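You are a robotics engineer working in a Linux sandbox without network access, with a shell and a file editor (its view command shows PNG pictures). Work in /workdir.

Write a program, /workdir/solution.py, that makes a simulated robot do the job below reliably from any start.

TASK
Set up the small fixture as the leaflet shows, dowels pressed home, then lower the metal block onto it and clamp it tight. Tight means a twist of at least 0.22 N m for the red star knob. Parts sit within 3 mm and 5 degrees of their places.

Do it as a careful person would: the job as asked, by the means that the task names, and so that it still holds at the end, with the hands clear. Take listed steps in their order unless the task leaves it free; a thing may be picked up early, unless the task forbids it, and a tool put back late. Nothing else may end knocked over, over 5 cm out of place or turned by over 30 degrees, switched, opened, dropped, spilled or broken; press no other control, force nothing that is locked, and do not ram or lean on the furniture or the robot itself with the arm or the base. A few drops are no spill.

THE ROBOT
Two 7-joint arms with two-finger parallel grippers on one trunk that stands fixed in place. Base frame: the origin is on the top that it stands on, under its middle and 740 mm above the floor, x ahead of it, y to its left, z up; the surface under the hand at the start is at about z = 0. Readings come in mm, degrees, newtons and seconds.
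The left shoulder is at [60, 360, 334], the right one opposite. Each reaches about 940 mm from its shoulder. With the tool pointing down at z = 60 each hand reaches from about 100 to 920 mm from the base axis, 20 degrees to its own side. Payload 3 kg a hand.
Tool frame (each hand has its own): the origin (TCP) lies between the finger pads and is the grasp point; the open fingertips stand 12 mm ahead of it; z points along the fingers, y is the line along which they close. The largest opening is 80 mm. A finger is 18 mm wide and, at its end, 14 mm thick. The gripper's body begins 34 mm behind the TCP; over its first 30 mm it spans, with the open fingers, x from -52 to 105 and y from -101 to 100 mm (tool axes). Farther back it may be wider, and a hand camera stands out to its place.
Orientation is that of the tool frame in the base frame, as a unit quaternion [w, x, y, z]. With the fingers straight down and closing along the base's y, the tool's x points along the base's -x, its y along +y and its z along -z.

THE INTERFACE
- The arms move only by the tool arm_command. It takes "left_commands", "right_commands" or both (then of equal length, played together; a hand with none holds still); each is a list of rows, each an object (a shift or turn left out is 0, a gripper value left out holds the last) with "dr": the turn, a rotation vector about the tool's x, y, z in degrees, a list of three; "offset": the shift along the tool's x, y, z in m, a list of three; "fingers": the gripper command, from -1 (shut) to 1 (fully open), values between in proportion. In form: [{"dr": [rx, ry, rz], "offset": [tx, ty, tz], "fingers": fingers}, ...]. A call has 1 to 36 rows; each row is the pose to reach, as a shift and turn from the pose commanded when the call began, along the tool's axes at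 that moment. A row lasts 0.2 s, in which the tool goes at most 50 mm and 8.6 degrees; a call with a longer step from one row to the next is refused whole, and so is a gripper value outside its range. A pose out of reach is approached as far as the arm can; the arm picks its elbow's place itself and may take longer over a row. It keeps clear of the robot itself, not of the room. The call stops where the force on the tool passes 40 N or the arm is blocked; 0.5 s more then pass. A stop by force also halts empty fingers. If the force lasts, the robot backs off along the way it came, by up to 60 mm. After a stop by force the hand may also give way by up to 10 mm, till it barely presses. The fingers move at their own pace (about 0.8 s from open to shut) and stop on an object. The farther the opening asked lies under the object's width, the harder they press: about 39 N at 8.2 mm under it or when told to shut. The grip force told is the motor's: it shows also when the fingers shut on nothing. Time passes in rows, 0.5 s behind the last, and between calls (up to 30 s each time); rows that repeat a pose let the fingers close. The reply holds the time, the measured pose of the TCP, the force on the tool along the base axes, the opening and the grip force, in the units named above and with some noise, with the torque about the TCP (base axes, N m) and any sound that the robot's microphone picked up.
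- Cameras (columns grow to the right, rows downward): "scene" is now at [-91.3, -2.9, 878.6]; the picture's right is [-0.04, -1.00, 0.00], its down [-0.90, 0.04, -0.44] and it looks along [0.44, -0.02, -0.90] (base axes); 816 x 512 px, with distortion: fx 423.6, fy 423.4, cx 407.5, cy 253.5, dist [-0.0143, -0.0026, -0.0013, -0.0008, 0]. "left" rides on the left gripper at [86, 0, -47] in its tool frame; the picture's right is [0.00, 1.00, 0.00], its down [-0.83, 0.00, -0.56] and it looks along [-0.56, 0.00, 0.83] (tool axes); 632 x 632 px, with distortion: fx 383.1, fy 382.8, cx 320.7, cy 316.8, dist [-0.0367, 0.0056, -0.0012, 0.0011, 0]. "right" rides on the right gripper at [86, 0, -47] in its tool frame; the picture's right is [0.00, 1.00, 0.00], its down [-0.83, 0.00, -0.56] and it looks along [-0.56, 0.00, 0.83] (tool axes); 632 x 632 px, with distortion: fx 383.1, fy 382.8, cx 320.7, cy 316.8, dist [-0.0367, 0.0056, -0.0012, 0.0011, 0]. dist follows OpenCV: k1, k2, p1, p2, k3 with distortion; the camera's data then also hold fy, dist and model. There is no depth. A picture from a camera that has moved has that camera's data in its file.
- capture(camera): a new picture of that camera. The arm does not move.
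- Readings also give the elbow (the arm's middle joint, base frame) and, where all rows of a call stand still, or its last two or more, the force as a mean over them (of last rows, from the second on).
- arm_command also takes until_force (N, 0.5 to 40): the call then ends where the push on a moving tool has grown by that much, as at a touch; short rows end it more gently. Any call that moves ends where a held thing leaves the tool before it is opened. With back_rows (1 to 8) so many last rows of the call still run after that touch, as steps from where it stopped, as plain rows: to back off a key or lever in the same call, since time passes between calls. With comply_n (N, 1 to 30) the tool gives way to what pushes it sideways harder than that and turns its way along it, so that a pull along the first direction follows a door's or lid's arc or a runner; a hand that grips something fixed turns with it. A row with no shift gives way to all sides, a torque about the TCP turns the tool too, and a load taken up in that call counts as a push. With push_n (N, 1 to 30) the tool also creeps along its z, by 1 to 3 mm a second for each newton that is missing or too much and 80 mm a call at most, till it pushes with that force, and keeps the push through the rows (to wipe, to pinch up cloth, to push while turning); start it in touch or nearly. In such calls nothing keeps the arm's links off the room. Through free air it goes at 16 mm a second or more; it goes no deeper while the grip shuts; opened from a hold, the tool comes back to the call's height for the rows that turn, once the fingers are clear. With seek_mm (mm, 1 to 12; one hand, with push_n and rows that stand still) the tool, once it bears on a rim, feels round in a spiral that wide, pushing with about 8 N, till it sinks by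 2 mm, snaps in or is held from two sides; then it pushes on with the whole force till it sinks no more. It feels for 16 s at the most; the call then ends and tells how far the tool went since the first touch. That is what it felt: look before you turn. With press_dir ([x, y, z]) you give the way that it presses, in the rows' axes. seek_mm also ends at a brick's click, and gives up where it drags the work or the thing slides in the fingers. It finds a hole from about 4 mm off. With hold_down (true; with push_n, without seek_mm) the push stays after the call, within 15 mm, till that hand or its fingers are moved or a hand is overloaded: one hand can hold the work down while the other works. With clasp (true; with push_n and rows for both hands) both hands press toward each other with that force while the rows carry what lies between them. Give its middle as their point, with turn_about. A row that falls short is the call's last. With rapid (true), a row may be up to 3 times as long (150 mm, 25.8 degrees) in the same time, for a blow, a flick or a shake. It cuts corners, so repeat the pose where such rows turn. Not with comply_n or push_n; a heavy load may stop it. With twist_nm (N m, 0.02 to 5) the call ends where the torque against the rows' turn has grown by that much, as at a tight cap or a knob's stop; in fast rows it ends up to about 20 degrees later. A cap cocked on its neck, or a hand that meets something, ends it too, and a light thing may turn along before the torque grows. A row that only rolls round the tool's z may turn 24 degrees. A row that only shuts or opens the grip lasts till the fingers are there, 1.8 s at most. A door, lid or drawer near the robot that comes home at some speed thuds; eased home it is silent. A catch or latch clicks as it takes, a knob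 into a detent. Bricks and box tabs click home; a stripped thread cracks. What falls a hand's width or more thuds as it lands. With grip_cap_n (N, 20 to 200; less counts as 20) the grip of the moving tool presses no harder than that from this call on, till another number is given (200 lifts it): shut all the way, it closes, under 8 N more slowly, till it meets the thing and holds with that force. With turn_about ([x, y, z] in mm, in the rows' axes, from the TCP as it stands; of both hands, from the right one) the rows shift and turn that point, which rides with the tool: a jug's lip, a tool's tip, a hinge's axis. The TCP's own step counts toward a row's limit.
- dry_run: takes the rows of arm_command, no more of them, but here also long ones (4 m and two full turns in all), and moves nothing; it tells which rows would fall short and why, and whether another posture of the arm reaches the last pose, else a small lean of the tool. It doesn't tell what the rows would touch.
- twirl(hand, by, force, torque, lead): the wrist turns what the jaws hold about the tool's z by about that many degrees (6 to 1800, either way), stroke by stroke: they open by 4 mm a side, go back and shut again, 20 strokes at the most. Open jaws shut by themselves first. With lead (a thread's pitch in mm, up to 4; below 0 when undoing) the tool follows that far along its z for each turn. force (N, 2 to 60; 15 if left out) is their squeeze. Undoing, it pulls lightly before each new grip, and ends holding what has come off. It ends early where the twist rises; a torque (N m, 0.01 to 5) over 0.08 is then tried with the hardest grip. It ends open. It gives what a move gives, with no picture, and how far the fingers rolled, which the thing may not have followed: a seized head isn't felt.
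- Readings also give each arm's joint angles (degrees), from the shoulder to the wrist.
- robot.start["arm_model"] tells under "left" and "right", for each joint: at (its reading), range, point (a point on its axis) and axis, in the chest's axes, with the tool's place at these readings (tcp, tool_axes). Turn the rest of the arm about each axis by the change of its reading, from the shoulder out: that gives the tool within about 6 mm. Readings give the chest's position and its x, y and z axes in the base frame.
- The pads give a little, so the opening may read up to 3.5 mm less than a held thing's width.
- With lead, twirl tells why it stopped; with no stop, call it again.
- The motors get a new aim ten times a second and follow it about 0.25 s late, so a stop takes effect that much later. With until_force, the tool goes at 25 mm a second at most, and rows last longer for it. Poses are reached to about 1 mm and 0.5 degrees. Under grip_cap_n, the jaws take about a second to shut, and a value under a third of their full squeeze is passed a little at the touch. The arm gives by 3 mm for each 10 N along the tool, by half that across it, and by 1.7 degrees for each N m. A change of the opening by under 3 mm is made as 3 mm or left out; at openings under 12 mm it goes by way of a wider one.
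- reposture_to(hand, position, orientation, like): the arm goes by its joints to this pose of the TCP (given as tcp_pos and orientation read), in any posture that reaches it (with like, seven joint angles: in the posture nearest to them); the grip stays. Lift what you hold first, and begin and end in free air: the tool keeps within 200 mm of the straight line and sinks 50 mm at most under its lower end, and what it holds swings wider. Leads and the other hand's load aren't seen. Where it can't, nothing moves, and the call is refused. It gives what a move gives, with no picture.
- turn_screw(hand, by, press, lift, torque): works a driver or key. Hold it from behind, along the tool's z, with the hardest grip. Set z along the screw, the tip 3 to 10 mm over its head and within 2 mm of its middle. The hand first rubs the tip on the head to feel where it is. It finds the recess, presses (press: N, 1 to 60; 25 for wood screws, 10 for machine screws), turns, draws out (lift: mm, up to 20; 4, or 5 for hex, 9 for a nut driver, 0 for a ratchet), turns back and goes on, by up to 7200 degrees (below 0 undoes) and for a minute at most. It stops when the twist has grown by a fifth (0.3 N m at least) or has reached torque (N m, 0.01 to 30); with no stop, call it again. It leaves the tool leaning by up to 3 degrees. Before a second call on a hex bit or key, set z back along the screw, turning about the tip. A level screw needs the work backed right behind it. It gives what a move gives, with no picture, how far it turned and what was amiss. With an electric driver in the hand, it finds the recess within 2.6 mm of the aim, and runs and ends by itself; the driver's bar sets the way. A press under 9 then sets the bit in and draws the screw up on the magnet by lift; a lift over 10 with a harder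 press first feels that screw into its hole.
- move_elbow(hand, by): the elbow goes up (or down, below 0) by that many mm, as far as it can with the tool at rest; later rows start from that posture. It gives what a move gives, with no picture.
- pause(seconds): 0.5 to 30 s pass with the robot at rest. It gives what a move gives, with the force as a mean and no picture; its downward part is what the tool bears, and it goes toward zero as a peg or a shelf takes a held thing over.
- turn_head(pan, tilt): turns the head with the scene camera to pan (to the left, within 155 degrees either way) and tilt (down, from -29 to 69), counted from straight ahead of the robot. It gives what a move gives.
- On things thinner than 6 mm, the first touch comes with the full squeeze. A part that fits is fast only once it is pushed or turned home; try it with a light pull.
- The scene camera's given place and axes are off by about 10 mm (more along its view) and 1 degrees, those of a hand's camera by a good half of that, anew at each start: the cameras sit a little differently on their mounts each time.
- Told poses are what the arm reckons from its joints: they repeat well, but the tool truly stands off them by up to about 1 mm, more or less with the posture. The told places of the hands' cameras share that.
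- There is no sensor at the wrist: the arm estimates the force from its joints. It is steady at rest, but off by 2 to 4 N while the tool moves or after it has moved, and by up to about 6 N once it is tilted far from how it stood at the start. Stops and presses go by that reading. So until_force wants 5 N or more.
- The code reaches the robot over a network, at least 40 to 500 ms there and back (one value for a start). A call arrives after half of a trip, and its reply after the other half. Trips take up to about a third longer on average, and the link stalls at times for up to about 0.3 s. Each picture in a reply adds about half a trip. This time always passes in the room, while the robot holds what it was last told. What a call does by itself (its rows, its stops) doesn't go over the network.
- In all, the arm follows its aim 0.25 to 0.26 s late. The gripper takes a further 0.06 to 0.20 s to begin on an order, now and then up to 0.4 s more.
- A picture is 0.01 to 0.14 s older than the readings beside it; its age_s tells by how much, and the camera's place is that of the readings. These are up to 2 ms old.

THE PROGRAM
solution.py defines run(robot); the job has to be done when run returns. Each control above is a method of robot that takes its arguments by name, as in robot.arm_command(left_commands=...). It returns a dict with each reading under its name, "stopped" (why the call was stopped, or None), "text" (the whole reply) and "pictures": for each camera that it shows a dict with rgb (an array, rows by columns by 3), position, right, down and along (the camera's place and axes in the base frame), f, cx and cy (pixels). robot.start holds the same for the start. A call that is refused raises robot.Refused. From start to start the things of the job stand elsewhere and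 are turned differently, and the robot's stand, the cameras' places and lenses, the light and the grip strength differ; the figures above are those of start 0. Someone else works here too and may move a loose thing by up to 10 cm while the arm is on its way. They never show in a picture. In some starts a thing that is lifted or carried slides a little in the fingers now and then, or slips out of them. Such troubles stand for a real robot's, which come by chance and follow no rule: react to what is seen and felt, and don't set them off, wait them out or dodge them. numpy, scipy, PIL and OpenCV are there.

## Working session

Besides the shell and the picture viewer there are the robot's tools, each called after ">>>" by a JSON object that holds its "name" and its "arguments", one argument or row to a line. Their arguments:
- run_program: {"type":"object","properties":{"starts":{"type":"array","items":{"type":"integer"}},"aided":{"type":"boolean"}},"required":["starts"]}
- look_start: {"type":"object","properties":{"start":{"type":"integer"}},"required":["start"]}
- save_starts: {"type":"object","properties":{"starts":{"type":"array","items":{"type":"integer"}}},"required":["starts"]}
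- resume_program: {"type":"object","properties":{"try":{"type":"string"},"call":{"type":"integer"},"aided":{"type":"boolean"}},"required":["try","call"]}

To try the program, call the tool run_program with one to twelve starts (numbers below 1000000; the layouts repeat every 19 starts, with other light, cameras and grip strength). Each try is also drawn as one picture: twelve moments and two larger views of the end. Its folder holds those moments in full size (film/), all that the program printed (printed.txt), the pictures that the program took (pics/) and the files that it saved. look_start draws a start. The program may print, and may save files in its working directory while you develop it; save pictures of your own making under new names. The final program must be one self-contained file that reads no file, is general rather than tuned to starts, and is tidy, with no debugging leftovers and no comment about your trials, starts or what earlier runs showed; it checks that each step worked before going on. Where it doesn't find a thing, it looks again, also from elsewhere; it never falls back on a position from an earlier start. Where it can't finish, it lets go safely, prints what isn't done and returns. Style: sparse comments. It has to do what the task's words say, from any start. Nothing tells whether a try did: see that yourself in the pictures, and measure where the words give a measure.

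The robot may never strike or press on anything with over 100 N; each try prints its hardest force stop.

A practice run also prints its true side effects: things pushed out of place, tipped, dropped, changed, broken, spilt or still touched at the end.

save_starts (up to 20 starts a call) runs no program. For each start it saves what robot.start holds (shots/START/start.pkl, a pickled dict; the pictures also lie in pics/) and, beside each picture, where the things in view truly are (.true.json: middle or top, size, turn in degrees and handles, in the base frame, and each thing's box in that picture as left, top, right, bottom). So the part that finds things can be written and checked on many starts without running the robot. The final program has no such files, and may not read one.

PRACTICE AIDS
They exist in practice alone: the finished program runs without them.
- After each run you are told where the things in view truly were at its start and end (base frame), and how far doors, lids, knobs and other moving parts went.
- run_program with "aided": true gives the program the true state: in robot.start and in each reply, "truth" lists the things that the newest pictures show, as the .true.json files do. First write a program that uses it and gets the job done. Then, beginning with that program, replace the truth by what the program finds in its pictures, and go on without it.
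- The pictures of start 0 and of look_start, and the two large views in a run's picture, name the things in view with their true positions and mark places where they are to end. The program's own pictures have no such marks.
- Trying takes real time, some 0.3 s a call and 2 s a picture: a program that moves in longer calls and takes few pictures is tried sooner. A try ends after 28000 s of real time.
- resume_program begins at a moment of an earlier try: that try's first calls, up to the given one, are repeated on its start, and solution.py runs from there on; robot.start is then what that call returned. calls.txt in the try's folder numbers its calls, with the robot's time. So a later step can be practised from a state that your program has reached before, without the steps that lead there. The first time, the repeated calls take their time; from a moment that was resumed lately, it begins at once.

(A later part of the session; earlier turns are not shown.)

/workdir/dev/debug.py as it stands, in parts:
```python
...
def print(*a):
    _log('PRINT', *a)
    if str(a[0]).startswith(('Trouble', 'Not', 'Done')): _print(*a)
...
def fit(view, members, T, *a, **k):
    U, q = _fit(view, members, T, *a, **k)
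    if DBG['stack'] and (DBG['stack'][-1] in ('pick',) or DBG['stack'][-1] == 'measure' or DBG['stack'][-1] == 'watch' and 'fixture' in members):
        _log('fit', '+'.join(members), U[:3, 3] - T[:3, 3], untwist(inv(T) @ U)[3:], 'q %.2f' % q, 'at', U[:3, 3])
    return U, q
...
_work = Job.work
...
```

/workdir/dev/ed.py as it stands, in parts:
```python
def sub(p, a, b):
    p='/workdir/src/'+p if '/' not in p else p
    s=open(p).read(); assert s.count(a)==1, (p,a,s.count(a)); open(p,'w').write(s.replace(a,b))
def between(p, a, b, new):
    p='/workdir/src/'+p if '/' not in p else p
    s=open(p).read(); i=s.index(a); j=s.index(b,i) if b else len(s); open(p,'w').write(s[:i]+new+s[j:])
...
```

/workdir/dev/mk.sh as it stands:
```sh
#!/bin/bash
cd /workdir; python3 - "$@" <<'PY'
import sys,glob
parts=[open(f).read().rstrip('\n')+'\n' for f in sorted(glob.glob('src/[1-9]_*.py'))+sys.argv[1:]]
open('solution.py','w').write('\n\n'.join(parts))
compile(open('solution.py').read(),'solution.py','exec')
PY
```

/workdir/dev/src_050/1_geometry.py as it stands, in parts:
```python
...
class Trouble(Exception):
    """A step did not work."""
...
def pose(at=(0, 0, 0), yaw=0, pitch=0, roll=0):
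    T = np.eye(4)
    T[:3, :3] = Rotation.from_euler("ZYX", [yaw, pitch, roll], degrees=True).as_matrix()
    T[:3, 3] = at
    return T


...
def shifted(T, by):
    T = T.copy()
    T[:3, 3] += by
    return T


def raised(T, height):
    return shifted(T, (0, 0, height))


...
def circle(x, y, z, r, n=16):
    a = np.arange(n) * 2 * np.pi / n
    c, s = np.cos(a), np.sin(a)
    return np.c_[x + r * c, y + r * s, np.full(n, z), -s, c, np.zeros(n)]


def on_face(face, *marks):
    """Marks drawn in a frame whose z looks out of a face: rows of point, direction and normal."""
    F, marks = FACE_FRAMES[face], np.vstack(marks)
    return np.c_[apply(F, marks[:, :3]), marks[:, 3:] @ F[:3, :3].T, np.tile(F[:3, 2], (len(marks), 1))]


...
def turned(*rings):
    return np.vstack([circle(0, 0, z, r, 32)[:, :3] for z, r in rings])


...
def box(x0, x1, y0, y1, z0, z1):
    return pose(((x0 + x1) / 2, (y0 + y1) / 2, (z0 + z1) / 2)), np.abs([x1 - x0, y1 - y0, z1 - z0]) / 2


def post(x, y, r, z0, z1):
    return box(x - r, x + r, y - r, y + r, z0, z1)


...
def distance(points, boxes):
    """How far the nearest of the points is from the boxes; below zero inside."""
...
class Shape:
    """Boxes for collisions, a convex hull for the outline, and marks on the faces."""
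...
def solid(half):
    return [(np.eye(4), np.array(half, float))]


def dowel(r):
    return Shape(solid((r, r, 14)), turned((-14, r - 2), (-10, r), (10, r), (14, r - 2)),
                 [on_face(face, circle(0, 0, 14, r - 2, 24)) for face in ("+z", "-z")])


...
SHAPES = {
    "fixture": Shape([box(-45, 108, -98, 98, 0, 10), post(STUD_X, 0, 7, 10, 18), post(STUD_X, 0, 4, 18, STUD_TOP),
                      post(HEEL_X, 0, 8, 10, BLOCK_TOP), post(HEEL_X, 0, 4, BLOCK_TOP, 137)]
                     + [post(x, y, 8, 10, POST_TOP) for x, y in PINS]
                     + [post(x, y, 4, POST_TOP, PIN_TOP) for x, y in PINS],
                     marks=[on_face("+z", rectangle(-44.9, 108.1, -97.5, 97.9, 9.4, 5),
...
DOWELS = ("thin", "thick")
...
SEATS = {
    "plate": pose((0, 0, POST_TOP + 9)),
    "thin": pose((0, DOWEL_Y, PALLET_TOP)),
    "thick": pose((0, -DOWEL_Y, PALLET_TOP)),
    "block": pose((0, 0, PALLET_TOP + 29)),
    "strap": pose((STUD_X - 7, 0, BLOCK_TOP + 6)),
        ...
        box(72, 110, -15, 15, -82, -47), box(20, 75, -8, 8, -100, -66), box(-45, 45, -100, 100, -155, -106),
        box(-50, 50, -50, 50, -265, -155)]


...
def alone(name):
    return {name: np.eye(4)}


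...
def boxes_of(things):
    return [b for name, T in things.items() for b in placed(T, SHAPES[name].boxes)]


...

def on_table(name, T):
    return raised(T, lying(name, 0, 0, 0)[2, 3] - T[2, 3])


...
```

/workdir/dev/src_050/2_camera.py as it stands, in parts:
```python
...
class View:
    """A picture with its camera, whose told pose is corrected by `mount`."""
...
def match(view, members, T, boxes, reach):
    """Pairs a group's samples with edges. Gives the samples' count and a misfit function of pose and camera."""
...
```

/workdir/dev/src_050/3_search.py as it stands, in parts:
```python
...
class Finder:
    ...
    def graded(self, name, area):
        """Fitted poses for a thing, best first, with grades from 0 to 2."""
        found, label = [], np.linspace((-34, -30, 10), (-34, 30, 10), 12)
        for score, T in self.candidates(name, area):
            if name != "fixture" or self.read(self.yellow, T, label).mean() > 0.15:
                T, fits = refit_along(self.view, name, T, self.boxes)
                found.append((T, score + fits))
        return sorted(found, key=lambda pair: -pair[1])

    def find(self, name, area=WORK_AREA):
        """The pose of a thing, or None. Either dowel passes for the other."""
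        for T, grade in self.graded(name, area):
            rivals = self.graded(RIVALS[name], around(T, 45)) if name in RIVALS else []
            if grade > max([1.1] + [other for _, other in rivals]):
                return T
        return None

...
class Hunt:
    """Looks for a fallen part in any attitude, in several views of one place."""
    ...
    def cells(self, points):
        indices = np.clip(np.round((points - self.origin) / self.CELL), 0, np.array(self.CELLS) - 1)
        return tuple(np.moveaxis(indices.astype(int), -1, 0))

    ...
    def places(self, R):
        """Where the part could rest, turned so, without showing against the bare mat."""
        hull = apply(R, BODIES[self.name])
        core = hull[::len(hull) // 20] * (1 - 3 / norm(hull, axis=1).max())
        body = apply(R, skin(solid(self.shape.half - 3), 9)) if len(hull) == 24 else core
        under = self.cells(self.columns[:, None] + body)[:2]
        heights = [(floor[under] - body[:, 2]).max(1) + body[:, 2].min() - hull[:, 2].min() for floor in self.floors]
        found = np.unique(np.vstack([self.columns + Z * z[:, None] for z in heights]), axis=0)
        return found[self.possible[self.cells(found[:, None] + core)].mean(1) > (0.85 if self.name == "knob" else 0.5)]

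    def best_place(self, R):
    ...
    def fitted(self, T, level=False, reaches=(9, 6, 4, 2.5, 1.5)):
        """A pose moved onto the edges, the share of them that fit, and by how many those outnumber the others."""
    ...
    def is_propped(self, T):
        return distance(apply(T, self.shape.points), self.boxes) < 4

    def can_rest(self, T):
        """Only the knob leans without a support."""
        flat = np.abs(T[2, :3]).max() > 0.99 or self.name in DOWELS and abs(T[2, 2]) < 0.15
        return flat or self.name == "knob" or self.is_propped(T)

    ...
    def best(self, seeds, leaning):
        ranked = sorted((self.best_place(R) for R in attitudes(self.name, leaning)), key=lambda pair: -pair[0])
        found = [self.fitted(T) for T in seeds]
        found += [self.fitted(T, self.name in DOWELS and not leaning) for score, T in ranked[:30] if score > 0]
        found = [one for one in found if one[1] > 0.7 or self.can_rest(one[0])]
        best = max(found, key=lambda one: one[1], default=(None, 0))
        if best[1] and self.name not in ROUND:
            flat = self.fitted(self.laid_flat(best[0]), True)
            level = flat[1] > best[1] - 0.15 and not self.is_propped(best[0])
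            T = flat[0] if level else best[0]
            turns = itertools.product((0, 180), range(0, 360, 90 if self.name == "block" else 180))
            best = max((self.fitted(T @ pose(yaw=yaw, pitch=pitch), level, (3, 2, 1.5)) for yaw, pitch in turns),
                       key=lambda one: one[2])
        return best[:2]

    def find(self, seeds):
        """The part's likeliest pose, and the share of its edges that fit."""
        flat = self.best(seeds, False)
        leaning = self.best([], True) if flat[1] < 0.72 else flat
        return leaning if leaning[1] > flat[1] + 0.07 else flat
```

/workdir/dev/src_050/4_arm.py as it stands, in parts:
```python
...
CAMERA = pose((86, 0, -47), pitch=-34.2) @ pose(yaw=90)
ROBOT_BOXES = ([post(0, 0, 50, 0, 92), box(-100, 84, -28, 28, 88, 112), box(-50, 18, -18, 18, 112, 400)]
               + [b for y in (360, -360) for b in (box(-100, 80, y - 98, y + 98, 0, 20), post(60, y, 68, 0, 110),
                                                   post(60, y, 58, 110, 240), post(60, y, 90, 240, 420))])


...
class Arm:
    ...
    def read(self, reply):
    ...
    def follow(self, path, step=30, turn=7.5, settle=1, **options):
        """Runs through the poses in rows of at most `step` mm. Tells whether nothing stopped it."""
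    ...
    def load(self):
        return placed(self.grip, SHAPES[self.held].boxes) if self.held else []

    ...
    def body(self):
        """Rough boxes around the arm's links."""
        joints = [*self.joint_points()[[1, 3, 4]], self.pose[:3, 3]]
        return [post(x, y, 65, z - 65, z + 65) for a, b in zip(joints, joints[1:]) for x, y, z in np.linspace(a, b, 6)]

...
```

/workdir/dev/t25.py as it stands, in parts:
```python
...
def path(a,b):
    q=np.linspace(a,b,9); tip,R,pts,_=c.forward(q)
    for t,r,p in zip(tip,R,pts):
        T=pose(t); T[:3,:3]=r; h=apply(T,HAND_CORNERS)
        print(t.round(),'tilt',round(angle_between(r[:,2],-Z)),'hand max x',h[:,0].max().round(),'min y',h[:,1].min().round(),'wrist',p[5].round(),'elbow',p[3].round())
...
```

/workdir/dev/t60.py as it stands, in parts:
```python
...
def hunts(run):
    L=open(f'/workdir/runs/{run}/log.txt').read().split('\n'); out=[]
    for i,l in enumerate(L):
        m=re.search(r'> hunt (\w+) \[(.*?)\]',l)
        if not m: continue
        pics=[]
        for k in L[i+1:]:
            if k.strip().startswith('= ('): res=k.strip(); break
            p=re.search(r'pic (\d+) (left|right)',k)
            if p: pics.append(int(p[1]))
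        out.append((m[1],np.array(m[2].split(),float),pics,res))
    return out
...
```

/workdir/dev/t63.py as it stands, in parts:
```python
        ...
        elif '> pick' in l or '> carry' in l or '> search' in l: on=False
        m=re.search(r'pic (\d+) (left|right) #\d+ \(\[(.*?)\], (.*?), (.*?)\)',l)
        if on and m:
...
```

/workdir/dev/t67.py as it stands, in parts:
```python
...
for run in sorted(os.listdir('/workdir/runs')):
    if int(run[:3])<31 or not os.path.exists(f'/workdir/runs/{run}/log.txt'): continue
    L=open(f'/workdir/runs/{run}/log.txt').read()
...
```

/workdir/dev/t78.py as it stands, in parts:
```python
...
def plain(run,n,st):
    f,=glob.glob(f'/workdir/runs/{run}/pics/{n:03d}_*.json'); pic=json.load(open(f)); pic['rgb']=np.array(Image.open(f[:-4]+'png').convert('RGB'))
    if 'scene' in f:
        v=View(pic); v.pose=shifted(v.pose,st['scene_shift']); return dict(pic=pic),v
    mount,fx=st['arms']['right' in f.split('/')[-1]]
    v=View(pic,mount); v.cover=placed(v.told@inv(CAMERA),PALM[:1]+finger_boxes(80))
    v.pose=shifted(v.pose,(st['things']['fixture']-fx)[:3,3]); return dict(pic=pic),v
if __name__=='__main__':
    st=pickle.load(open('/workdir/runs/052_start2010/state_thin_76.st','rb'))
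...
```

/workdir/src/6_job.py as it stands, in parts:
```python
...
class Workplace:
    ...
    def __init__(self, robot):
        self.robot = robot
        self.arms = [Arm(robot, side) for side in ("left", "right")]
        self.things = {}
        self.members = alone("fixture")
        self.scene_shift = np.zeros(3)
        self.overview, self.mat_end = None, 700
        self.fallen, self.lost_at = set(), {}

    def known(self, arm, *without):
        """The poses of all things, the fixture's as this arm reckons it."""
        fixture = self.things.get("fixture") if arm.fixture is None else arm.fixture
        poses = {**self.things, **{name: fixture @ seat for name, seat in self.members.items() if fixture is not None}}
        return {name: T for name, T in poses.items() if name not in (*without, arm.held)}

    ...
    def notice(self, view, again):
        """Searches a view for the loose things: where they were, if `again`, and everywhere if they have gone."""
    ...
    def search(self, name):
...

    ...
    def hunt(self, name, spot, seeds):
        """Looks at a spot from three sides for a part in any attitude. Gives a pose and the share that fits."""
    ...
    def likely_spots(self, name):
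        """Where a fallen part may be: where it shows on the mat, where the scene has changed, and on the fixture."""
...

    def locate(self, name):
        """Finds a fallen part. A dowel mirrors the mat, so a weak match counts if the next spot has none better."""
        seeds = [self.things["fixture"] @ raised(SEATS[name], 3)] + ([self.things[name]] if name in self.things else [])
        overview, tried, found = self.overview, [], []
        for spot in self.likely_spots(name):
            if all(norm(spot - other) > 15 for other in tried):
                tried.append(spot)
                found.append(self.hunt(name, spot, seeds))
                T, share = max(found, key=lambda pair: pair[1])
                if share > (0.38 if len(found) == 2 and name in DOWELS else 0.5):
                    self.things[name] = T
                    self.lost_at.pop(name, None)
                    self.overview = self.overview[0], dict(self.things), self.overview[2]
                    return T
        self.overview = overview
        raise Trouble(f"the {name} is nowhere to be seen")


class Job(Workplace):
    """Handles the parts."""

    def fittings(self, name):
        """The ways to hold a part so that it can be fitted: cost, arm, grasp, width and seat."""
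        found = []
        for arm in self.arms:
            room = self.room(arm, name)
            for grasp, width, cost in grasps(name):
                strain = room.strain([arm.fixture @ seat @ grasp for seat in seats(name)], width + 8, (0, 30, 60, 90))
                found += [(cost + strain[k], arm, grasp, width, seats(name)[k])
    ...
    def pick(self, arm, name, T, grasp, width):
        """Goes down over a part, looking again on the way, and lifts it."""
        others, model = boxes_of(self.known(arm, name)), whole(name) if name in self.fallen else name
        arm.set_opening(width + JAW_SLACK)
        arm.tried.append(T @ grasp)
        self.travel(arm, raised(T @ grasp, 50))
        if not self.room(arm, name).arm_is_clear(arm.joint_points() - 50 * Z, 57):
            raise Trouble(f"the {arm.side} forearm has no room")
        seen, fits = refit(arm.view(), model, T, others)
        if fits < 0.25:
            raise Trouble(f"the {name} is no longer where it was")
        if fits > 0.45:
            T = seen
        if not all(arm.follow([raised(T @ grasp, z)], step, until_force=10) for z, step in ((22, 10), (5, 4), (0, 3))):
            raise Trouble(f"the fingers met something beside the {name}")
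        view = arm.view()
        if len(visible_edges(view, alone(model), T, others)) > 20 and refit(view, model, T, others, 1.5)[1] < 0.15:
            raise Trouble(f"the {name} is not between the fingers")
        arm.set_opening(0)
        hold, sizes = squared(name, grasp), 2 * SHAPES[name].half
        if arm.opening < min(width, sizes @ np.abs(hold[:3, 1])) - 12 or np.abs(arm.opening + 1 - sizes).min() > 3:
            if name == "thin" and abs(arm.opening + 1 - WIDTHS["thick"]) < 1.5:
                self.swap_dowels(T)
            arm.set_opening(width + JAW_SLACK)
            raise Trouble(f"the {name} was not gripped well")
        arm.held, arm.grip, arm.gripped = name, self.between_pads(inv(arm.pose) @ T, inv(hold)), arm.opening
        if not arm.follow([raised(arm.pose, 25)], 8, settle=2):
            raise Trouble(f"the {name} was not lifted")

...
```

View /workdir/dev/a.png

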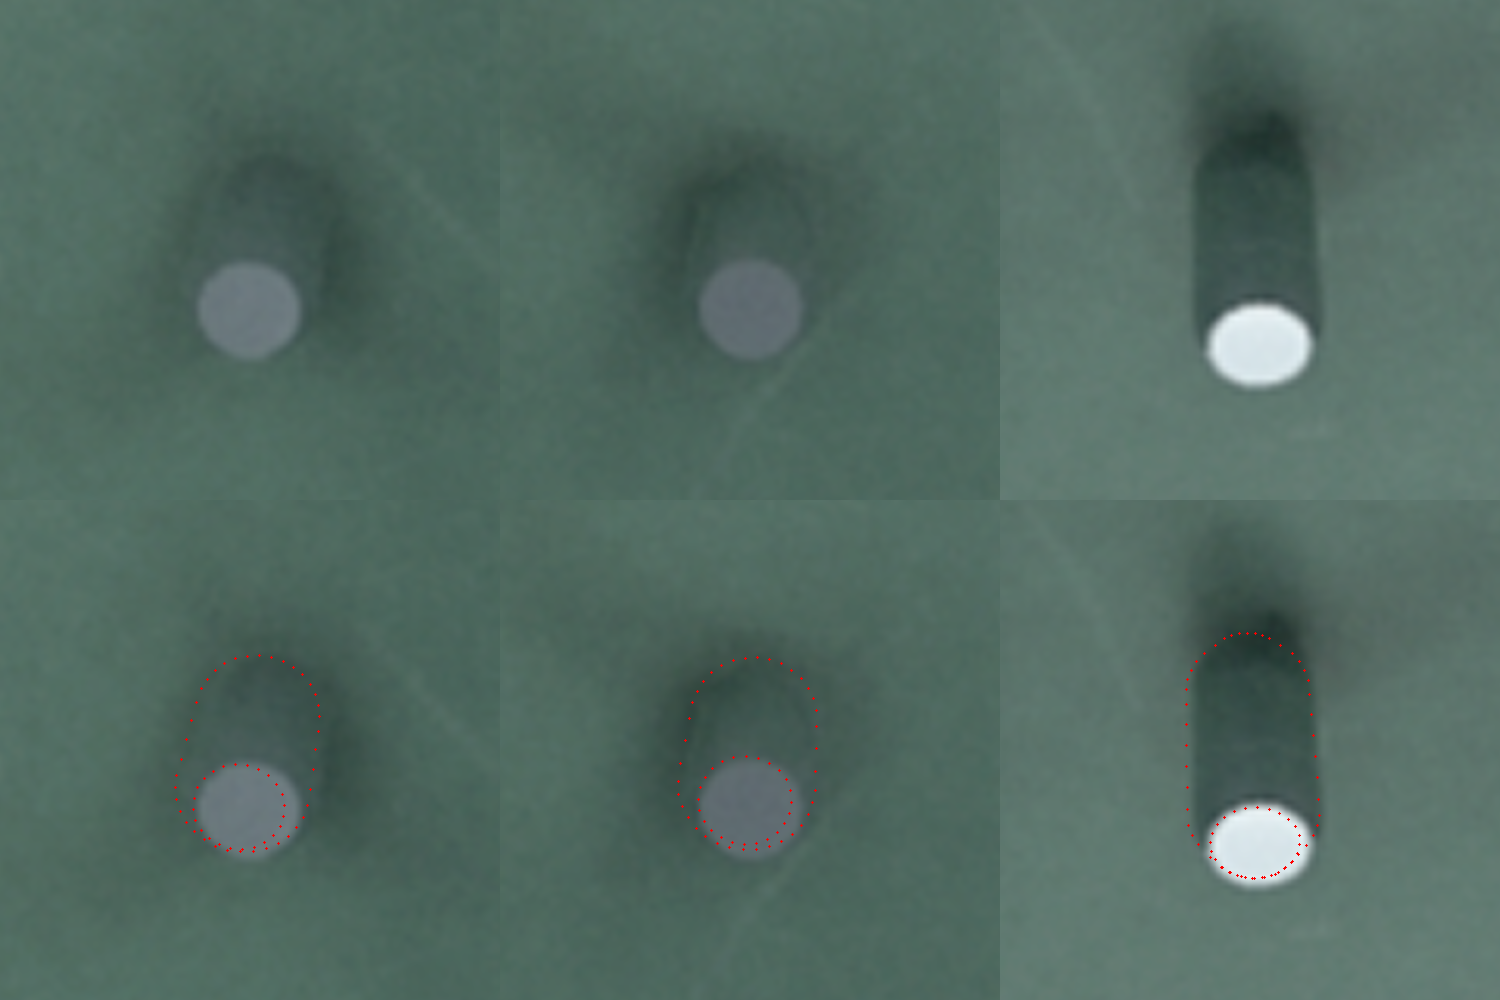

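```bash
cd /workdir/dev; cat > t79.py <<'E'
from t78 import *
st=pickle.load(open('/workdir/runs/052_start2010/state_thin_76.st','rb'))
vs=[plain('051_start2010',n,st)[1] for n in (318,322,328)]
for v in vs:
    T=pose((396,372,14))
    out=[]
    for r in np.arange(3.8,5.1,0.1):
        SHAPES['disc']=Shape(solid((6,6,14)),np.zeros((1,3))+[0,0,1e4],[on_face('+z',circle(0,0,14,r,32))])
        U,q=fit([v],alone('disc'),T,[8,8,0.01,.01,.01,.01],(),(4,3,2,1.5))
        n,f=match(v,alone('disc'),U,(),2); out.append((round(r,1),round(float(np.abs(f(U)).mean()),2)))
    print(out)
E
python3 t79.py; grep -l "thick" ../runs/050_*/log.txt | head -3; ls ../runs/050_start131/*.pkl | sed 's/.*\///' | tr '\n' ' '
```

```text
[(np.float64(3.8), 0.97), (np.float64(3.9), 0.8), (np.float64(4.0), 0.64), (np.float64(4.1), 0.47), (np.float64(4.2), 0.29), (np.float64(4.3), 0.12), (np.float64(4.4), 0.1), (np.float64(4.5), 0.25), (np.float64(4.6), 0.41), (np.float64(4.7), 0.58), (np.float64(4.8), 0.76), (np.float64(4.9), 0.96), (np.float64(5.0), 1.16)]
[(np.float64(3.8), 0.94), (np.float64(3.9), 0.77), (np.float64(4.0), 0.59), (np.float64(4.1), 0.42), (np.float64(4.2), 0.24), (np.float64(4.3), 0.09), (np.float64(4.4), 0.16), (np.float64(4.5), 0.3), (np.float64(4.6), 0.49), (np.float64(4.7), 0.68), (np.float64(4.8), 0.87), (np.float64(4.9), 1.08), (np.float64(5.0), 1.09)]
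[(np.float64(3.8), 0.91), (np.float64(3.9), 0.77), (np.float64(4.0), 0.62), (np.float64(4.1), 0.47), (np.float64(4.2), 0.3), (np.float64(4.3), 0.15), (np.float64(4.4), 0.06), (np.float64(4.5), 0.17), (np.float64(4.6), 0.32), (np.float64(4.7), 0.49), (np.float64(4.8), 0.65), (np.float64(4.9), 0.8), (np.float64(5.0), 0.98)]
../runs/050_start131/log.txt
../runs/050_start132/log.txt
../runs/050_start133/log.txt
001_s_survey.pkl 002_l_calibrate.pkl 003_l_calibrate.pkl 004_l_calibrate.pkl 005_l_calibrate.pkl 006_r_calibrate.pkl 007_r_calibrate.pkl 008_r_calibrate.pkl 009_r_calibrate.pkl 010_r_.pkl 011_s_survey.pkl 012_r_inspect.pkl 013_r_pick.pkl 014_s_survey.pkl 015_l_hunt.pkl 016_l_hunt.pkl 017_r_hunt.pkl 018_s_survey.pkl 019_l_inspect.pkl 020_s_survey.pkl 021_r_inspect.pkl 022_r_pick.pkl 023_r_pick.pkl 024_r_watch.pkl 025_r_measure.pkl 026_s_survey.pkl 027_l_inspect.pkl 028_l_pick.pkl 029_l_pick.pkl 030_l_watch.pkl 031_l_measure.pkl 032_s_survey.pkl 033_l_inspect.pkl 034_l_pick.pkl 035_l_pick.pkl 036_l_watch.pkl 037_l_measure.pkl 038_s_survey.pkl 039_r_inspect.pkl 040_l_pick.pkl 041_l_pick.pkl 042_l_watch.pkl 043_l_measure.pkl 044_s_survey.pkl 045_r_inspect.pkl 046_l_pick.pkl 047_l_pick.pkl 048_l_watch.pkl 049_l_measure.pkl 050_s_survey.pkl 051_r_inspect.pkl 052_l_pick.pkl 053_l_pick.pkl 054_l_watch.pkl 055_l_measure.pkl 056_l_measure.pkl 057_l_measure.pkl 
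```

```bash
cd /workdir/dev; cat > t80.py <<'E'
from ov import *
for run in ('050_start131','050_start132','050_start133','050_start134','050_start135'):
  for f in sorted(glob.glob(f'/workdir/runs/{run}/*_watch.pkl')):
    d,v=load(run,int(f.split('/')[-1][:3]))
    if d['held'] not in ('thick','block'): continue
    for name in DOWELS:
      if name not in d['members']: continue
      T=d['fixture']@SEATS[name]; R=SHAPES[name].half[0]; out=[]
      for r in np.arange(R-2.4,R-1,0.1):
        SHAPES['disc']=Shape(solid((6,6,14)),np.zeros((1,3))+[0,0,1e4],[on_face('+z',circle(0,0,14,r,32))])
        U,q=fit([v],alone('disc'),T,[8,8,0.01,.01,.01,.01],(),(4,3,2,1.5))
        n,f=match(v,alone('disc'),U,(),2); e=f(U); out.append((round(float(np.abs(e).mean()),2) if len(e)>15 else 9,round(float(r),1)))
      print(run,d['held'],name,min(out))
E
python3 t80.py
```

```text
050_start131 thick thin (0.07, 4.5)
050_start131 block thin (9, 3.6)
050_start131 block thick (9, 5.6)
050_start132 thick thin (9, 3.6)
050_start132 block thin (9, 3.6)
050_start132 block thick (9, 5.6)
050_start133 thick thin (0.07, 4.4)
050_start133 block thin (9, 3.6)
050_start133 block thick (0.64, 6.1)
050_start134 thick thin (0.12, 4.4)
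050_start134 block thin (9, 3.6)
050_start134 block thick (9, 5.6)
050_start135 thick thin (9, 3.6)
050_start135 block thin (9, 3.6)
050_start135 block thick (0.88, 6.6)
```

```bash
cd /workdir/dev; cat > t80.py <<'E'
from ov import *
for run in ['050_start%d'%k for k in range(131,143)]:
  for f in sorted(glob.glob(f'/workdir/runs/{run}/*_measure.pkl')+glob.glob(f'/workdir/runs/{run}/*_inspect.pkl')+glob.glob(f'/workdir/runs/{run}/*_pick.pkl')):
    d,v=load(run,int(f.split('/')[-1][:3]))
    for name in ['thick']:
      if name not in d['members'] or 'block' in d['members']: continue
      T=d['fixture']@SEATS[name]; R=SHAPES[name].half[0]; out=[]
      if norm(T[:3,3]-v.eye)>300: continue
      for r in np.arange(R-2.6,R-1,0.1):
        SHAPES['disc']=Shape(solid((6,6,14)),np.zeros((1,3))+[0,0,1e4],[on_face('+z',circle(0,0,14,r,32))])
        U,q=fit([v],alone('disc'),T,[8,8,0.01,.01,.01,.01],(),(4,3,2,1.5))
        n,f=match(v,alone('disc'),U,(),2); e=f(U); out.append((round(float(np.abs(e).mean()),2) if len(e)>15 else 9,round(float(r),1)))
      if min(out)[0]<1: print(run,name,min(out))
E
python3 t80.py
```

```text
050_start135 thick (0.69, 6.4)
050_start136 thick (0.12, 6.3)
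050_start136 thick (0.09, 6.5)
050_start138 thick (0.1, 6.5)
050_start140 thick (0.16, 6.4)
```

```bash
cd /workdir/dev; cat > t81.py <<'E'
from ov import *
import collections
def mk(r,e,z): return Shape(solid((r, r, 14)), turned((-14, r - e), (-z, r), (z, r), (14, r - e)),[on_face(face, circle(0, 0, 14, r - e, 24)) for face in ("+z", "-z")])
NAMES={'thin dowel':'thin','thick dowel':'thick'}
res=collections.defaultdict(list)
for run in ['050_start%d'%k for k in range(131,143)]:
  for f in sorted(glob.glob(f'/workdir/runs/{run}/*_measure.pkl')+glob.glob(f'/workdir/runs/{run}/*_watch.pkl')+glob.glob(f'/workdir/runs/{run}/*_pick.pkl')):
    d,v=load(run,int(f.split('/')[-1][:3])); kind=f.split('_')[-1][:-4]
    if kind=='watch':
      name=d['held']
      if name not in DOWELS: continue
      T=d['tool']@d['grip']
    else:
      name=next((n for n in ('plate',*DOWELS) if n not in d['members']),None)
      if name not in DOWELS: continue
      T=d['things'][name] if kind=='pick' else d['fixture']@raised(SEATS[name],6.5)
    for e,z in ((2,10),(1.6,9),(1.6,10),(1.6,11),(1.6,12)):
      SHAPES[name]=mk(SHAPES[name].half[0],e,z)
      U,q=fit([v],alone(name),T,[3,3,3,1,1,3],(),(6,4,3,2,1.5))
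      n,g=match(v,alone(name),U,(),2); r=np.abs(g(U))
      res[kind,e,z].append((q,(r<0.4).sum()/max(1,n)))
for k in sorted(res): print(k,len(res[k]),np.mean(res[k],0))
E
python3 t81.py
```

```text
('measure', 1.6, 9) 24 [0.54 0.35]
('measure', 1.6, 10) 24 [0.53 0.35]
('measure', 1.6, 11) 24 [0.54 0.37]
('measure', 1.6, 12) 24 [0.55 0.36]
('measure', 2, 10) 24 [0.52 0.35]
('pick', 1.6, 9) 74 [0.6  0.42]
('pick', 1.6, 10) 74 [0.62 0.44]
('pick', 1.6, 11) 74 [0.62 0.47]
('pick', 1.6, 12) 74 [0.6  0.43]
('pick', 2, 10) 74 [0.59 0.41]
('watch', 1.6, 9) 25 [0.82 0.66]
('watch', 1.6, 10) 25 [0.87 0.69]
('watch', 1.6, 11) 25 [0.88 0.75]
('watch', 1.6, 12) 25 [0.81 0.66]
('watch', 2, 10) 25 [0.77 0.54]
```

```bash
cd /workdir; cp -r src dev/src_051; PYTHONPATH=dev python3 - <<'E'
from ed import *
sub(G,'''turned((-14, r - 2), (-10, r), (10, r), (14, r - 2)),
                 [on_face(face, circle(0, 0, 14, r - 2, 24))''','''turned((-14, r - 1.6), (-11, r), (11, r), (14, r - 1.6)),
                 [on_face(face, circle(0, 0, 14, r - 1.6, 24))''')
RB='''ROBOT_BOXES = ([post(0, 0, 50, 0, 92), box(-100, 84, -28, 28, 88, 112), box(-50, 18, -18, 18, 112, 400)]
               + [b for y in (360, -360) for b in (box(-100, 80, y - 98, y + 98, 0, 20), post(60, y, 68, 0, 110),
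                                                   post(60, y, 58, 110, 240), post(60, y, 90, 240, 420))])
'''
sub(A,RB,'')
sub(G,'''        box(-50, 50, -50, 50, -265, -155)]
''','''        box(-50, 50, -50, 50, -265, -155)]
'''+RB)
sub(G,'''def on_table(name, T):''','''def in_robot(T):
    return distance(T[None, :3, 3], ROBOT_BOXES) < 0


def on_table(name, T):''')
sub(S,'''            if name != "fixture" or self.read(self.yellow, T, label).mean() > 0.15:''',
'''            if not in_robot(T) and (name != "fixture" or self.read(self.yellow, T, label).mean() > 0.15):''')
sub(S,'''        return found[self.possible[self.cells(found[:, None] + core)].mean(1) > (0.85 if self.name == "knob" else 0.5)]
''','''        # A standing dowel shows only its top.
        least = 0.85 if self.name == "knob" else 0.1 if self.name in DOWELS and R[2, 2] > 0.99 else 0.5
        return found[self.possible[self.cells(found[:, None] + core)].mean(1) > least]
''')
sub(S,'''        found = [one for one in found if one[1] > 0.7 or self.can_rest(one[0])]
''','''        found = [one for one in found if not in_robot(one[0]) and (one[1] > 0.7 or self.can_rest(one[0]))]
''')
E
cd dev; python3 t78.py; cat ed.py
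```

```text
[[  1.     0.02  -0.   395.76]
 [ -0.02   1.     0.   371.83]
 [  0.    -0.     1.    14.  ]
 [  0.     0.     0.     1.  ]] 0.5454545454545454
[395.75 371.82  14.  ] 0.5555555555555556 40.70000000000001
[395.75 371.85  14.  ] 0.5404040404040404 37.70000000000001
[395.75 371.84  14.  ] 0.5505050505050505 39.7
13 (np.float64(0.4307146162712683), array([[  1.,   0.,   0., 398.],
       [  0.,   1.,   0., 374.],
       [  0.,   0.,   1.,  14.],
       [  0.,   0.,   0.,   1.]]))
def sub(p, a, b):
    p='/workdir/src/'+p if '/' not in p else p
    s=open(p).read(); assert s.count(a)==1, (p,a,s.count(a)); open(p,'w').write(s.replace(a,b))
def between(p, a, b, new):
    p='/workdir/src/'+p if '/' not in p else p
    s=open(p).read(); i=s.index(a); j=s.index(b,i) if b else len(s); open(p,'w').write(s[:i]+new+s[j:])
G,C,S,A,P,J='1_geometry.py 2_camera.py 3_search.py 4_arm.py 5_plan.py 6_job.py'.split()
```

```bash
cd /workdir/dev; nproc; cat > t82.py <<'E'
import re,sys,time,os
from ov import *
from multiprocessing import Pool
NAMES={'thin dowel':'thin','thick dowel':'thick'}
def hunts(run):
    L=open(f'/workdir/runs/{run}/log.txt').read().split('\n'); out=[]
    for i,l in enumerate(L):
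        m=re.search(r'> hunt (\w+) \[(.*?)\]',l)
        if not m: continue
        pics=[]; res=''
        for k in L[i+1:]:
            if k.strip().startswith('= ('): res=k.strip(); break
            p=re.search(r'pic (\d+) (left|right)',k)
            if p: pics.append(int(p[1]))
        if m[1] in DOWELS and len(pics)>1: out.append((run,m[1],np.array(m[2].split(),float),pics,res))
    return out[:8]
def one(a):
    run,name,spot,pics,res=a; views=[]; tr=[]
    try:
      for n in pics:
        d,v=load(run,n); v.pose=shifted(v.pose,(d['things']['fixture']-d['fixture'])[:3,3]); views.append(v)
        tr=tr or [(t['centre'],t['tilt']) for t in d['truth'] or [] if NAMES.get(t['name'])==name]
    except Exception as e: return f'{run} {e}'
    things={k:T for k,T in d['things'].items() if k!=name}; things.update({m:things['fixture']@s for m,s in d['members'].items()})
    h=Hunt(views,name,spot,things); T,q=h.find([])
    s,U=h.best_place(pose()); qs=h.fitted(U,True)[1] if s>0 else 0
    err=None if T is None or not tr else round(norm(T[:3,3]-tr[0][0]),1)
    return f"{run} {name} {pics[0]} q {q:.2f} err {err} up {0 if T is None else abs(T[2,2]):.2f} z {0 if T is None else T[2,3]:.0f} stand {qs:.2f}{'p' if s>0 and h.is_propped(U) else ''} | was {res[-30:].split(',')[-1][:5]} | dist {round(norm(spot[:2]-tr[0][0][:2])) if tr else None} tilt {tr[0][1] if tr else None}"
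if __name__=='__main__':
    cv2.setNumThreads(1)
    runs=[r for r in sorted(os.listdir('/workdir/runs')) if r[:3].isdigit() and int(sys.argv[1])<=int(r[:3]) and os.path.exists(f'/workdir/runs/{r}/log.txt') and glob.glob(f'/workdir/runs/{r}/*.pkl')]
    H=[h for r in runs for h in hunts(r)]; print(len(H),flush=True)
    with Pool(4) as p:
        for l in p.imap(one,H): print(l,flush=True)
E
OMP_NUM_THREADS=1 timeout 560 python3 t82.py 40
```

```text
2
77
040_start109 thick 33 q 0.62 err 0.9 up 0.00 z 8 stand 0.43 | was  0.61 | dist 3 tilt 90
040_start65 thin 41 q 0.45 err 3.7 up 0.00 z 6 stand 0.19p | was  0.53 | dist 1 tilt 99
040_start65 thin 49 q 0.46 err 6.5 up 0.00 z 6 stand 0.23p | was  0.48 | dist 1 tilt 99
040_start65 thin 57 q 0.45 err 2.9 up 0.00 z 6 stand 0.21p | was  0.53 | dist 1 tilt 99
040_start65 thin 65 q 0.45 err 3.1 up 0.00 z 6 stand 0.22p | was  0.55 | dist 1 tilt 99
040_start65 thin 68 q 0.46 err 10.2 up 0.00 z 6 stand 0.37 | was  0.48 | dist 2 tilt 99
040_start65 thin 70 q 0.30 err None up 0.00 z 6 stand 0.29p | was  0.3) | dist None tilt None
040_start65 thin 79 q 0.49 err 3.0 up 0.00 z 6 stand 0.20p | was  0.56 | dist 1 tilt 99
040_start75 thin 27 q 0.21 err 206.7 up 1.00 z 14 stand 0.21 | was  0) | dist 187 tilt 90
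040_start75 thin 31 q 0.61 err 1.1 up 0.00 z 6 stand 0.29p | was  0.66 | dist 2 tilt 90
040_start75 thick 49 q 0.60 err 1.0 up 0.00 z 8 stand 0.33 | was  0.61 | dist 9 tilt 90
040_start75 thick 59 q 0.49 err 3.8 up 0.00 z 8 stand 0.42 | was  0.57 | dist 15 tilt 90
040_start76 thick 26 q 0.68 err 1.0 up 0.00 z 8 stand 0.34 | was  0.68 | dist 3 tilt 90
040_start77 thick 26 q 0.70 err 1.3 up 0.00 z 8 stand 0.22 | was  0.72 | dist 2 tilt 90
040_start79 thick 31 q 0.77 err 1.0 up 0.00 z 8 stand 0.39 | was  0.76 | dist 22 tilt 90
040_start81 thick 30 q 0.64 err 3.4 up 0.00 z 8 stand 0.29 | was  0.64 | dist 15 tilt 90
041_start65 thin 11 q 0.46 err 281.1 up 0.00 z 6 stand 0.29 | was  0.45 | dist 282 tilt 99
041_start65 thin 21 q 0.46 err 279.8 up 0.00 z 6 stand 0.32 | was  0.52 | dist 281 tilt 99
041_start65 thin 26 q 0.46 err 279.3 up 0.00 z 6 stand 0.31 | was  0.56 | dist 282 tilt 99
041_start65 thin 32 q 0.50 err 276.7 up 0.00 z 6 stand 0.28 | was  0.55 | dist 282 tilt 99
041_start65 thin 41 q 0.58 err 279.1 up 0.11 z 10 stand 0.32 | was  0.57 | dist 279 tilt 99
041_start65 thin 46 q 0.44 err 277.3 up 0.00 z 6 stand 0.30 | was  0.51 | dist 279 tilt 99
042_start65 thin 12 q 0.45 err 278.4 up 0.00 z 6 stand 0.36 | was  0.47 | dist 282 tilt 99
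042_start65 thin 22 q 0.44 err 286.8 up 0.00 z 6 stand 0.31 | was  0.46 | dist 281 tilt 99
042_start65 thin 25 q 0.00 err None up 0.00 z 0 stand 0.00 | was  0) | dist 711 tilt 99
042_start65 thin 34 q 0.54 err 276.2 up 0.00 z 6 stand 0.33 | was  0.51 | dist 280 tilt 99
042_start65 thin 44 q 0.48 err 282.4 up 0.00 z 6 stand 0.31 | was  0.47 | dist 279 tilt 99
042_start65 thin 49 q 0.55 err None up 0.03 z 10 stand 0.33 | was  0.47 | dist None tilt None
042_start65 thin 52 q 0.00 err None up 0.00 z 0 stand 0.00 | was  0) | dist None tilt None
042_start65 thin 61 q 0.54 err None up 0.00 z 6 stand 0.23 | was  0.56 | dist None tilt None
043_start65 thin 10 q 0.33 err None up 0.00 z 16 stand 0.16p | was  0.37 | dist None tilt None
043_start65 thin 13 q 0.00 err None up 0.00 z 0 stand 0.00 | was  0) | dist None tilt None
043_start65 thin 16 q 0.40 err None up 0.43 z 13 stand 0.32p | was  0.46 | dist None tilt None
043_start65 thin 19 q 0.37 err None up 0.00 z 16 stand 0.24p | was  0.37 | dist None tilt None
043_start65 thin 22 q 0.42 err None up 0.00 z 15 stand 0.28p | was  0.47 | dist None tilt None
043_start65 thin 25 q 0.30 err None up 0.00 z 6 stand 0.28p | was  0.31 | dist None tilt None
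043_start65 thin 32 q 0.00 err None up 0.00 z 0 stand 0.00 | was  0) | dist None tilt None
043_start65 thin 35 q 0.40 err None up 0.41 z 10 stand 0.30p | was  0.49 | dist None tilt None
044_start78 thick 73 q 0.68 err 2.0 up 0.00 z 8 stand 0.30 | was  0.74 | dist 3 tilt 90
045_start83 thin 22 q 0.64 err 1.5 up 0.00 z 6 stand 0.25 | was  0.65 | dist 6 tilt 90
045_start83 thin 30 q 0.51 err 1.1 up 0.00 z 6 stand 0.29 | was  0.5) | dist 2 tilt 90
045_start83 thin 34 q 0.00 err None up 0.00 z 0 stand 0.00 | was  0) | dist 333 tilt 90
045_start89 thick 32 q 0.50 err 1.5 up 0.00 z 8 stand 0.34 | was  0.57 | dist 6 tilt 90
045_start89 thick 44 q 0.55 err 2.8 up 0.00 z 8 stand 0.33p | was  0.52 | dist 9 tilt 90
045_start93 thick 32 q 0.70 err 1.9 up 0.00 z 8 stand 0.34 | was  0.70 | dist 11 tilt 90
045_start94 thin 20 q 0.46 err 2.8 up 0.00 z 6 stand 0.27 | was  0.46 | dist 3 tilt 90
045_start94 thin 23 q 0.00 err None up 0.00 z 0 stand 0.00 | was  0.06 | dist 62 tilt 90
045_start94 thin 35 q 0.52 err 0.4 up 0.00 z 6 stand 0.32 | was  0.54 | dist 3 tilt 90
045_start94 thin 43 q 0.52 err 2.2 up 0.00 z 6 stand 0.36 | was  0.50 | dist 1 tilt 90
047_start101 thin 25 q 0.50 err 1.1 up 0.00 z 6 stand 0.32 | was  0.50 | dist 21 tilt 90
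047_start101 thick 49 q 0.49 err 6.9 up 0.00 z 8 stand 0.42 | was  0.45 | dist 1 tilt 90
047_start101 thick 53 q 0.00 err None up 0.00 z 0 stand 0.00 | was  0) | dist 305 tilt 90
047_start101 thick 61 q 0.70 err 0.9 up 0.00 z 8 stand 0.25 | was  0.53 | dist 28 tilt 90
047_start102 thin 21 q 0.52 err 1.0 up 0.00 z 6 stand 0.34 | was  0.54 | dist 6 tilt 90
047_start103 thin 20 q 0.61 err 1.3 up 0.00 z 6 stand 0.23 | was  0.63 | dist 11 tilt 90
047_start104 thick 56 q 0.66 err 0.7 up 0.02 z 8 stand 0.23 | was  0.68 | dist 9 tilt 90
047_start105 thin 28 q 0.56 err 1.1 up 0.00 z 6 stand 0.32 | was  0.60 | dist 21 tilt 90
048_start110 thin 42 q 0.66 err 1.3 up 0.00 z 6 stand 0.24 | was  0.66 | dist 12 tilt 90
048_start111 thick 34 q 0.71 err 1.6 up 0.01 z 8 stand 0.25 | was  0.72 | dist 9 tilt 90
049_start123 thin 21 q 0.57 err 0.8 up 0.00 z 6 stand 0.26 | was  0.61 | dist 1 tilt 90
049_start123 thin 29 q 0.74 err 1.3 up 0.00 z 6 stand 0.32 | was  0.73 | dist 10 tilt 90
049_start125 thick 30 q 0.47 err 1.1 up 0.00 z 8 stand 0.28 | was  0.50 | dist 10 tilt 90
049_start127 thick 35 q 0.64 err 1.6 up 0.00 z 8 stand 0.31 | was  0.66 | dist 1 tilt 90
049_start128 thin 34 q 0.50 err 3.4 up 0.00 z 6 stand 0.35 | was  0.52 | dist 19 tilt 90
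050_start133 thick 27 q 0.72 err 1.2 up 0.00 z 8 stand 0.29 | was  0.71 | dist 3 tilt 90
050_start136 thin 30 q 0.54 err 3.6 up 0.00 z 6 stand 0.26 | was  0.49 | dist 6 tilt 90
050_start136 thin 33 q 0.00 err None up 0.00 z 0 stand 0.00 | was  0.10 | dist 79 tilt 90
050_start138 thin 25 q 0.52 err 2.9 up 0.00 z 6 stand 0.32 | was  0.48 | dist 17 tilt 90
050_start138 thin 29 q 0.49 err 2.5 up 0.00 z 6 stand 0.33 | was  0.45 | dist 0 tilt 90
050_start138 thin 36 q 0.44 err 1.8 up 0.00 z 6 stand 0.22 | was  0.43 | dist 2 tilt 90
050_start138 thin 39 q 0.00 err None up 0.00 z 0 stand 0.00 | was  0.02 | dist 83 tilt 90
050_start140 thin 22 q 0.59 err 3.0 up 0.00 z 6 stand 0.37 | was  0.54 | dist 3 tilt 90
050_start141 thin 21 q 0.55 err 0.9 up 0.00 z 6 stand 0.39 | was  0.58 | dist 7 tilt 90
050_start142 thin 20 q 0.61 err 0.8 up 0.00 z 6 stand 0.27 | was  0.62 | dist 30 tilt 90
052_start2008 thick 30 q 0.53 err 1.6 up 0.00 z 18 stand 0.36p | was  0.50 | dist 2 tilt 90
052_start2008 thick 37 q 0.46 err 2.3 up 0.00 z 8 stand 0.24 | was  0.59 | dist 3 tilt 90
052_start2010 thick 31 q 0.49 err 2.4 up 0.00 z 8 stand 0.24 | was  0.51 | dist 8 tilt 90
```

```bash
cd /workdir; PYTHONPATH=dev python3 - <<'E'
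from ed import *
between(J,'''    def locate(self, name):''','''

class Job(Workplace):''','''    def belief(self, name, T, share):
        """A match counts more for a dowel in the open, and less once it has twice led to no grip."""
        in_open = distance(T[None, :3, 3], boxes_of(self.known(self.arms[0], name))) > 25
        repeats = sum(norm((T - other)[:3, 3]) < 12 for other in self.sightings)
        return share + 0.12 * (in_open and name in DOWELS) - 0.1 * max(0, repeats - 1)

    def locate(self, name):
        """Finds a fallen part. A dowel mirrors the mat, so a weak match counts if the next spot has none better."""
        seeds = [self.things["fixture"] @ raised(SEATS[name], 3)] + ([self.things[name]] if name in self.things else [])
        overview, tried, weak = self.overview, [], 0.38 if name in DOWELS else 0.5
        best, most = None, -np.inf
        for spot in self.likely_spots(name):
            if all(norm(spot - other) > 15 for other in tried):
                tried.append(spot)
                T, share = self.hunt(name, spot, seeds)
                if share > weak and self.belief(name, T, share) > most:
                    best, most = T, self.belief(name, T, share)
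                if most > (weak if len(tried) == 2 else 0.5):
                    break
        if best is None:
            self.overview = overview
            raise Trouble(f"the {name} is nowhere to be seen")
        self.things[name] = best
        self.sightings.append(best)
        self.lost_at.pop(name, None)
        self.overview = self.overview[0], dict(self.things), self.overview[2]
        return best
''')
sub(J,'self.fallen, self.lost_at = set(), {}','self.fallen, self.lost_at, self.sightings = set(), {}, []')
sub(J,'''        if not arm.follow([raised(arm.pose, 25)], 8, settle=2):
            raise Trouble(f"the {name} was not lifted")''','''        self.sightings.clear()
        if not arm.follow([raised(arm.pose, 25)], 8, settle=2):
            raise Trouble(f"the {name} was not lifted")''')
E
awk 'length>120' src/*.py; dev/mk.sh dev/debug.py; echo "/workdir/runs/052_start2010/state_thin_76.st thin" > dev/resume.txt; sed -n 225,240p runs/051_start2010/calls.txt | cut -c1-150
```

```text
225 514.2 s capture
226 515.7 s arm_command
227 517.6 s arm_command
228 518.2 s dry_run
229 519.5 s arm_command
230 520.6 s pause
231 523.1 s arm_command
232 524.2 s pause
233 524.5 s dry_run
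234 529.3 s arm_command
235 529.5 s capture
236 530.9 s dry_run
237 532.7 s arm_command
238 532.9 s dry_run
239 536.4 s arm_command
240 536.6 s capture
```

```bash
cd /workdir; cat > dev/probe.py <<'E'
def _probe(self):
    import json
    from PIL import Image
    st = pickle.load(open('/workdir/runs/052_start2010/state_thin_76.st', 'rb'))
    self.things, self.members, self.scene_shift = st['things'], st['members'], st['scene_shift']
    for a, (m, f) in zip(self.arms, st['arms']): a.mount, a.fixture = m, f
    f = '/workdir/runs/051_start2010/pics/241_scene.json'; pic = json.load(open(f)); pic['rgb'] = np.array(Image.open(f[:-4] + 'png').convert('RGB'))
    v = View(pic); v.pose = shifted(v.pose, self.scene_shift)
    self.notice(v, True)
    self.overview = v, dict(self.things), [B for arm in self.arms for B in arm.body()]
    self.fallen = {'thin'}; self.lost_at['thin'] = np.array([407., 364]); self.prepare = lambda: None
    global STEPS
    STEPS = {k: STEPS[k] for k in ('thin', 'thick')}
    _work(self)
Job.work = _probe
E
dev/mk.sh dev/debug.py dev/probe.py
```

```text
(no output)
```

>>> {"name": "resume_program", "arguments": {
  "try": "051_start2010",
  "call": 235,
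  "aided": true
}}

```text
start 2010: the program ran to its end; ended at 1166 s after 307 calls; force stops 0; side effects: none; picture: runs/054_start2010/film.png
truly, at the start (base frame, mm): pallet plate middle [294.0, 335.0, 9.0], turned -85.0 degrees; metal block middle [180.0, -50.0, 29.0], turned 62.0 degrees; clamp strap middle [263.0, -259.0, 6.0], turned 111.0 degrees; thin dowel middle [397.0, 384.0, 6.0], turned 58.0 degrees; thick dowel middle [227.0, 80.0, 8.0], turned -90.0 degrees; red star knob middle [433.0, -175.0, 12.0], turned -29.0 degrees; leaflet middle [597.0, 52.0, 133.0], turned -90.0 degrees; dowel holder middle [415.0, 270.0, 8.0], turned -90.0 degrees
truly, at the end (base frame, mm): pallet plate middle [325.0, 50.0, 59.0], turned -90.0 degrees; metal block middle [180.0, -50.0, 29.0], turned 62.0 degrees; clamp strap middle [263.0, -259.0, 6.0], turned 111.0 degrees; thin dowel middle [325.0, 83.0, 68.0], turned -119.0 degrees; thick dowel middle [325.0, 17.0, 68.0], turned -99.0 degrees; red star knob middle [433.0, -175.0, 12.0], turned -29.0 degrees
Trouble: the left arm was stopped on its way: stopped in row 12 (left hand): the held thing left the tool; the commanded pose is now the measured one
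Done: the block is clamped.
```

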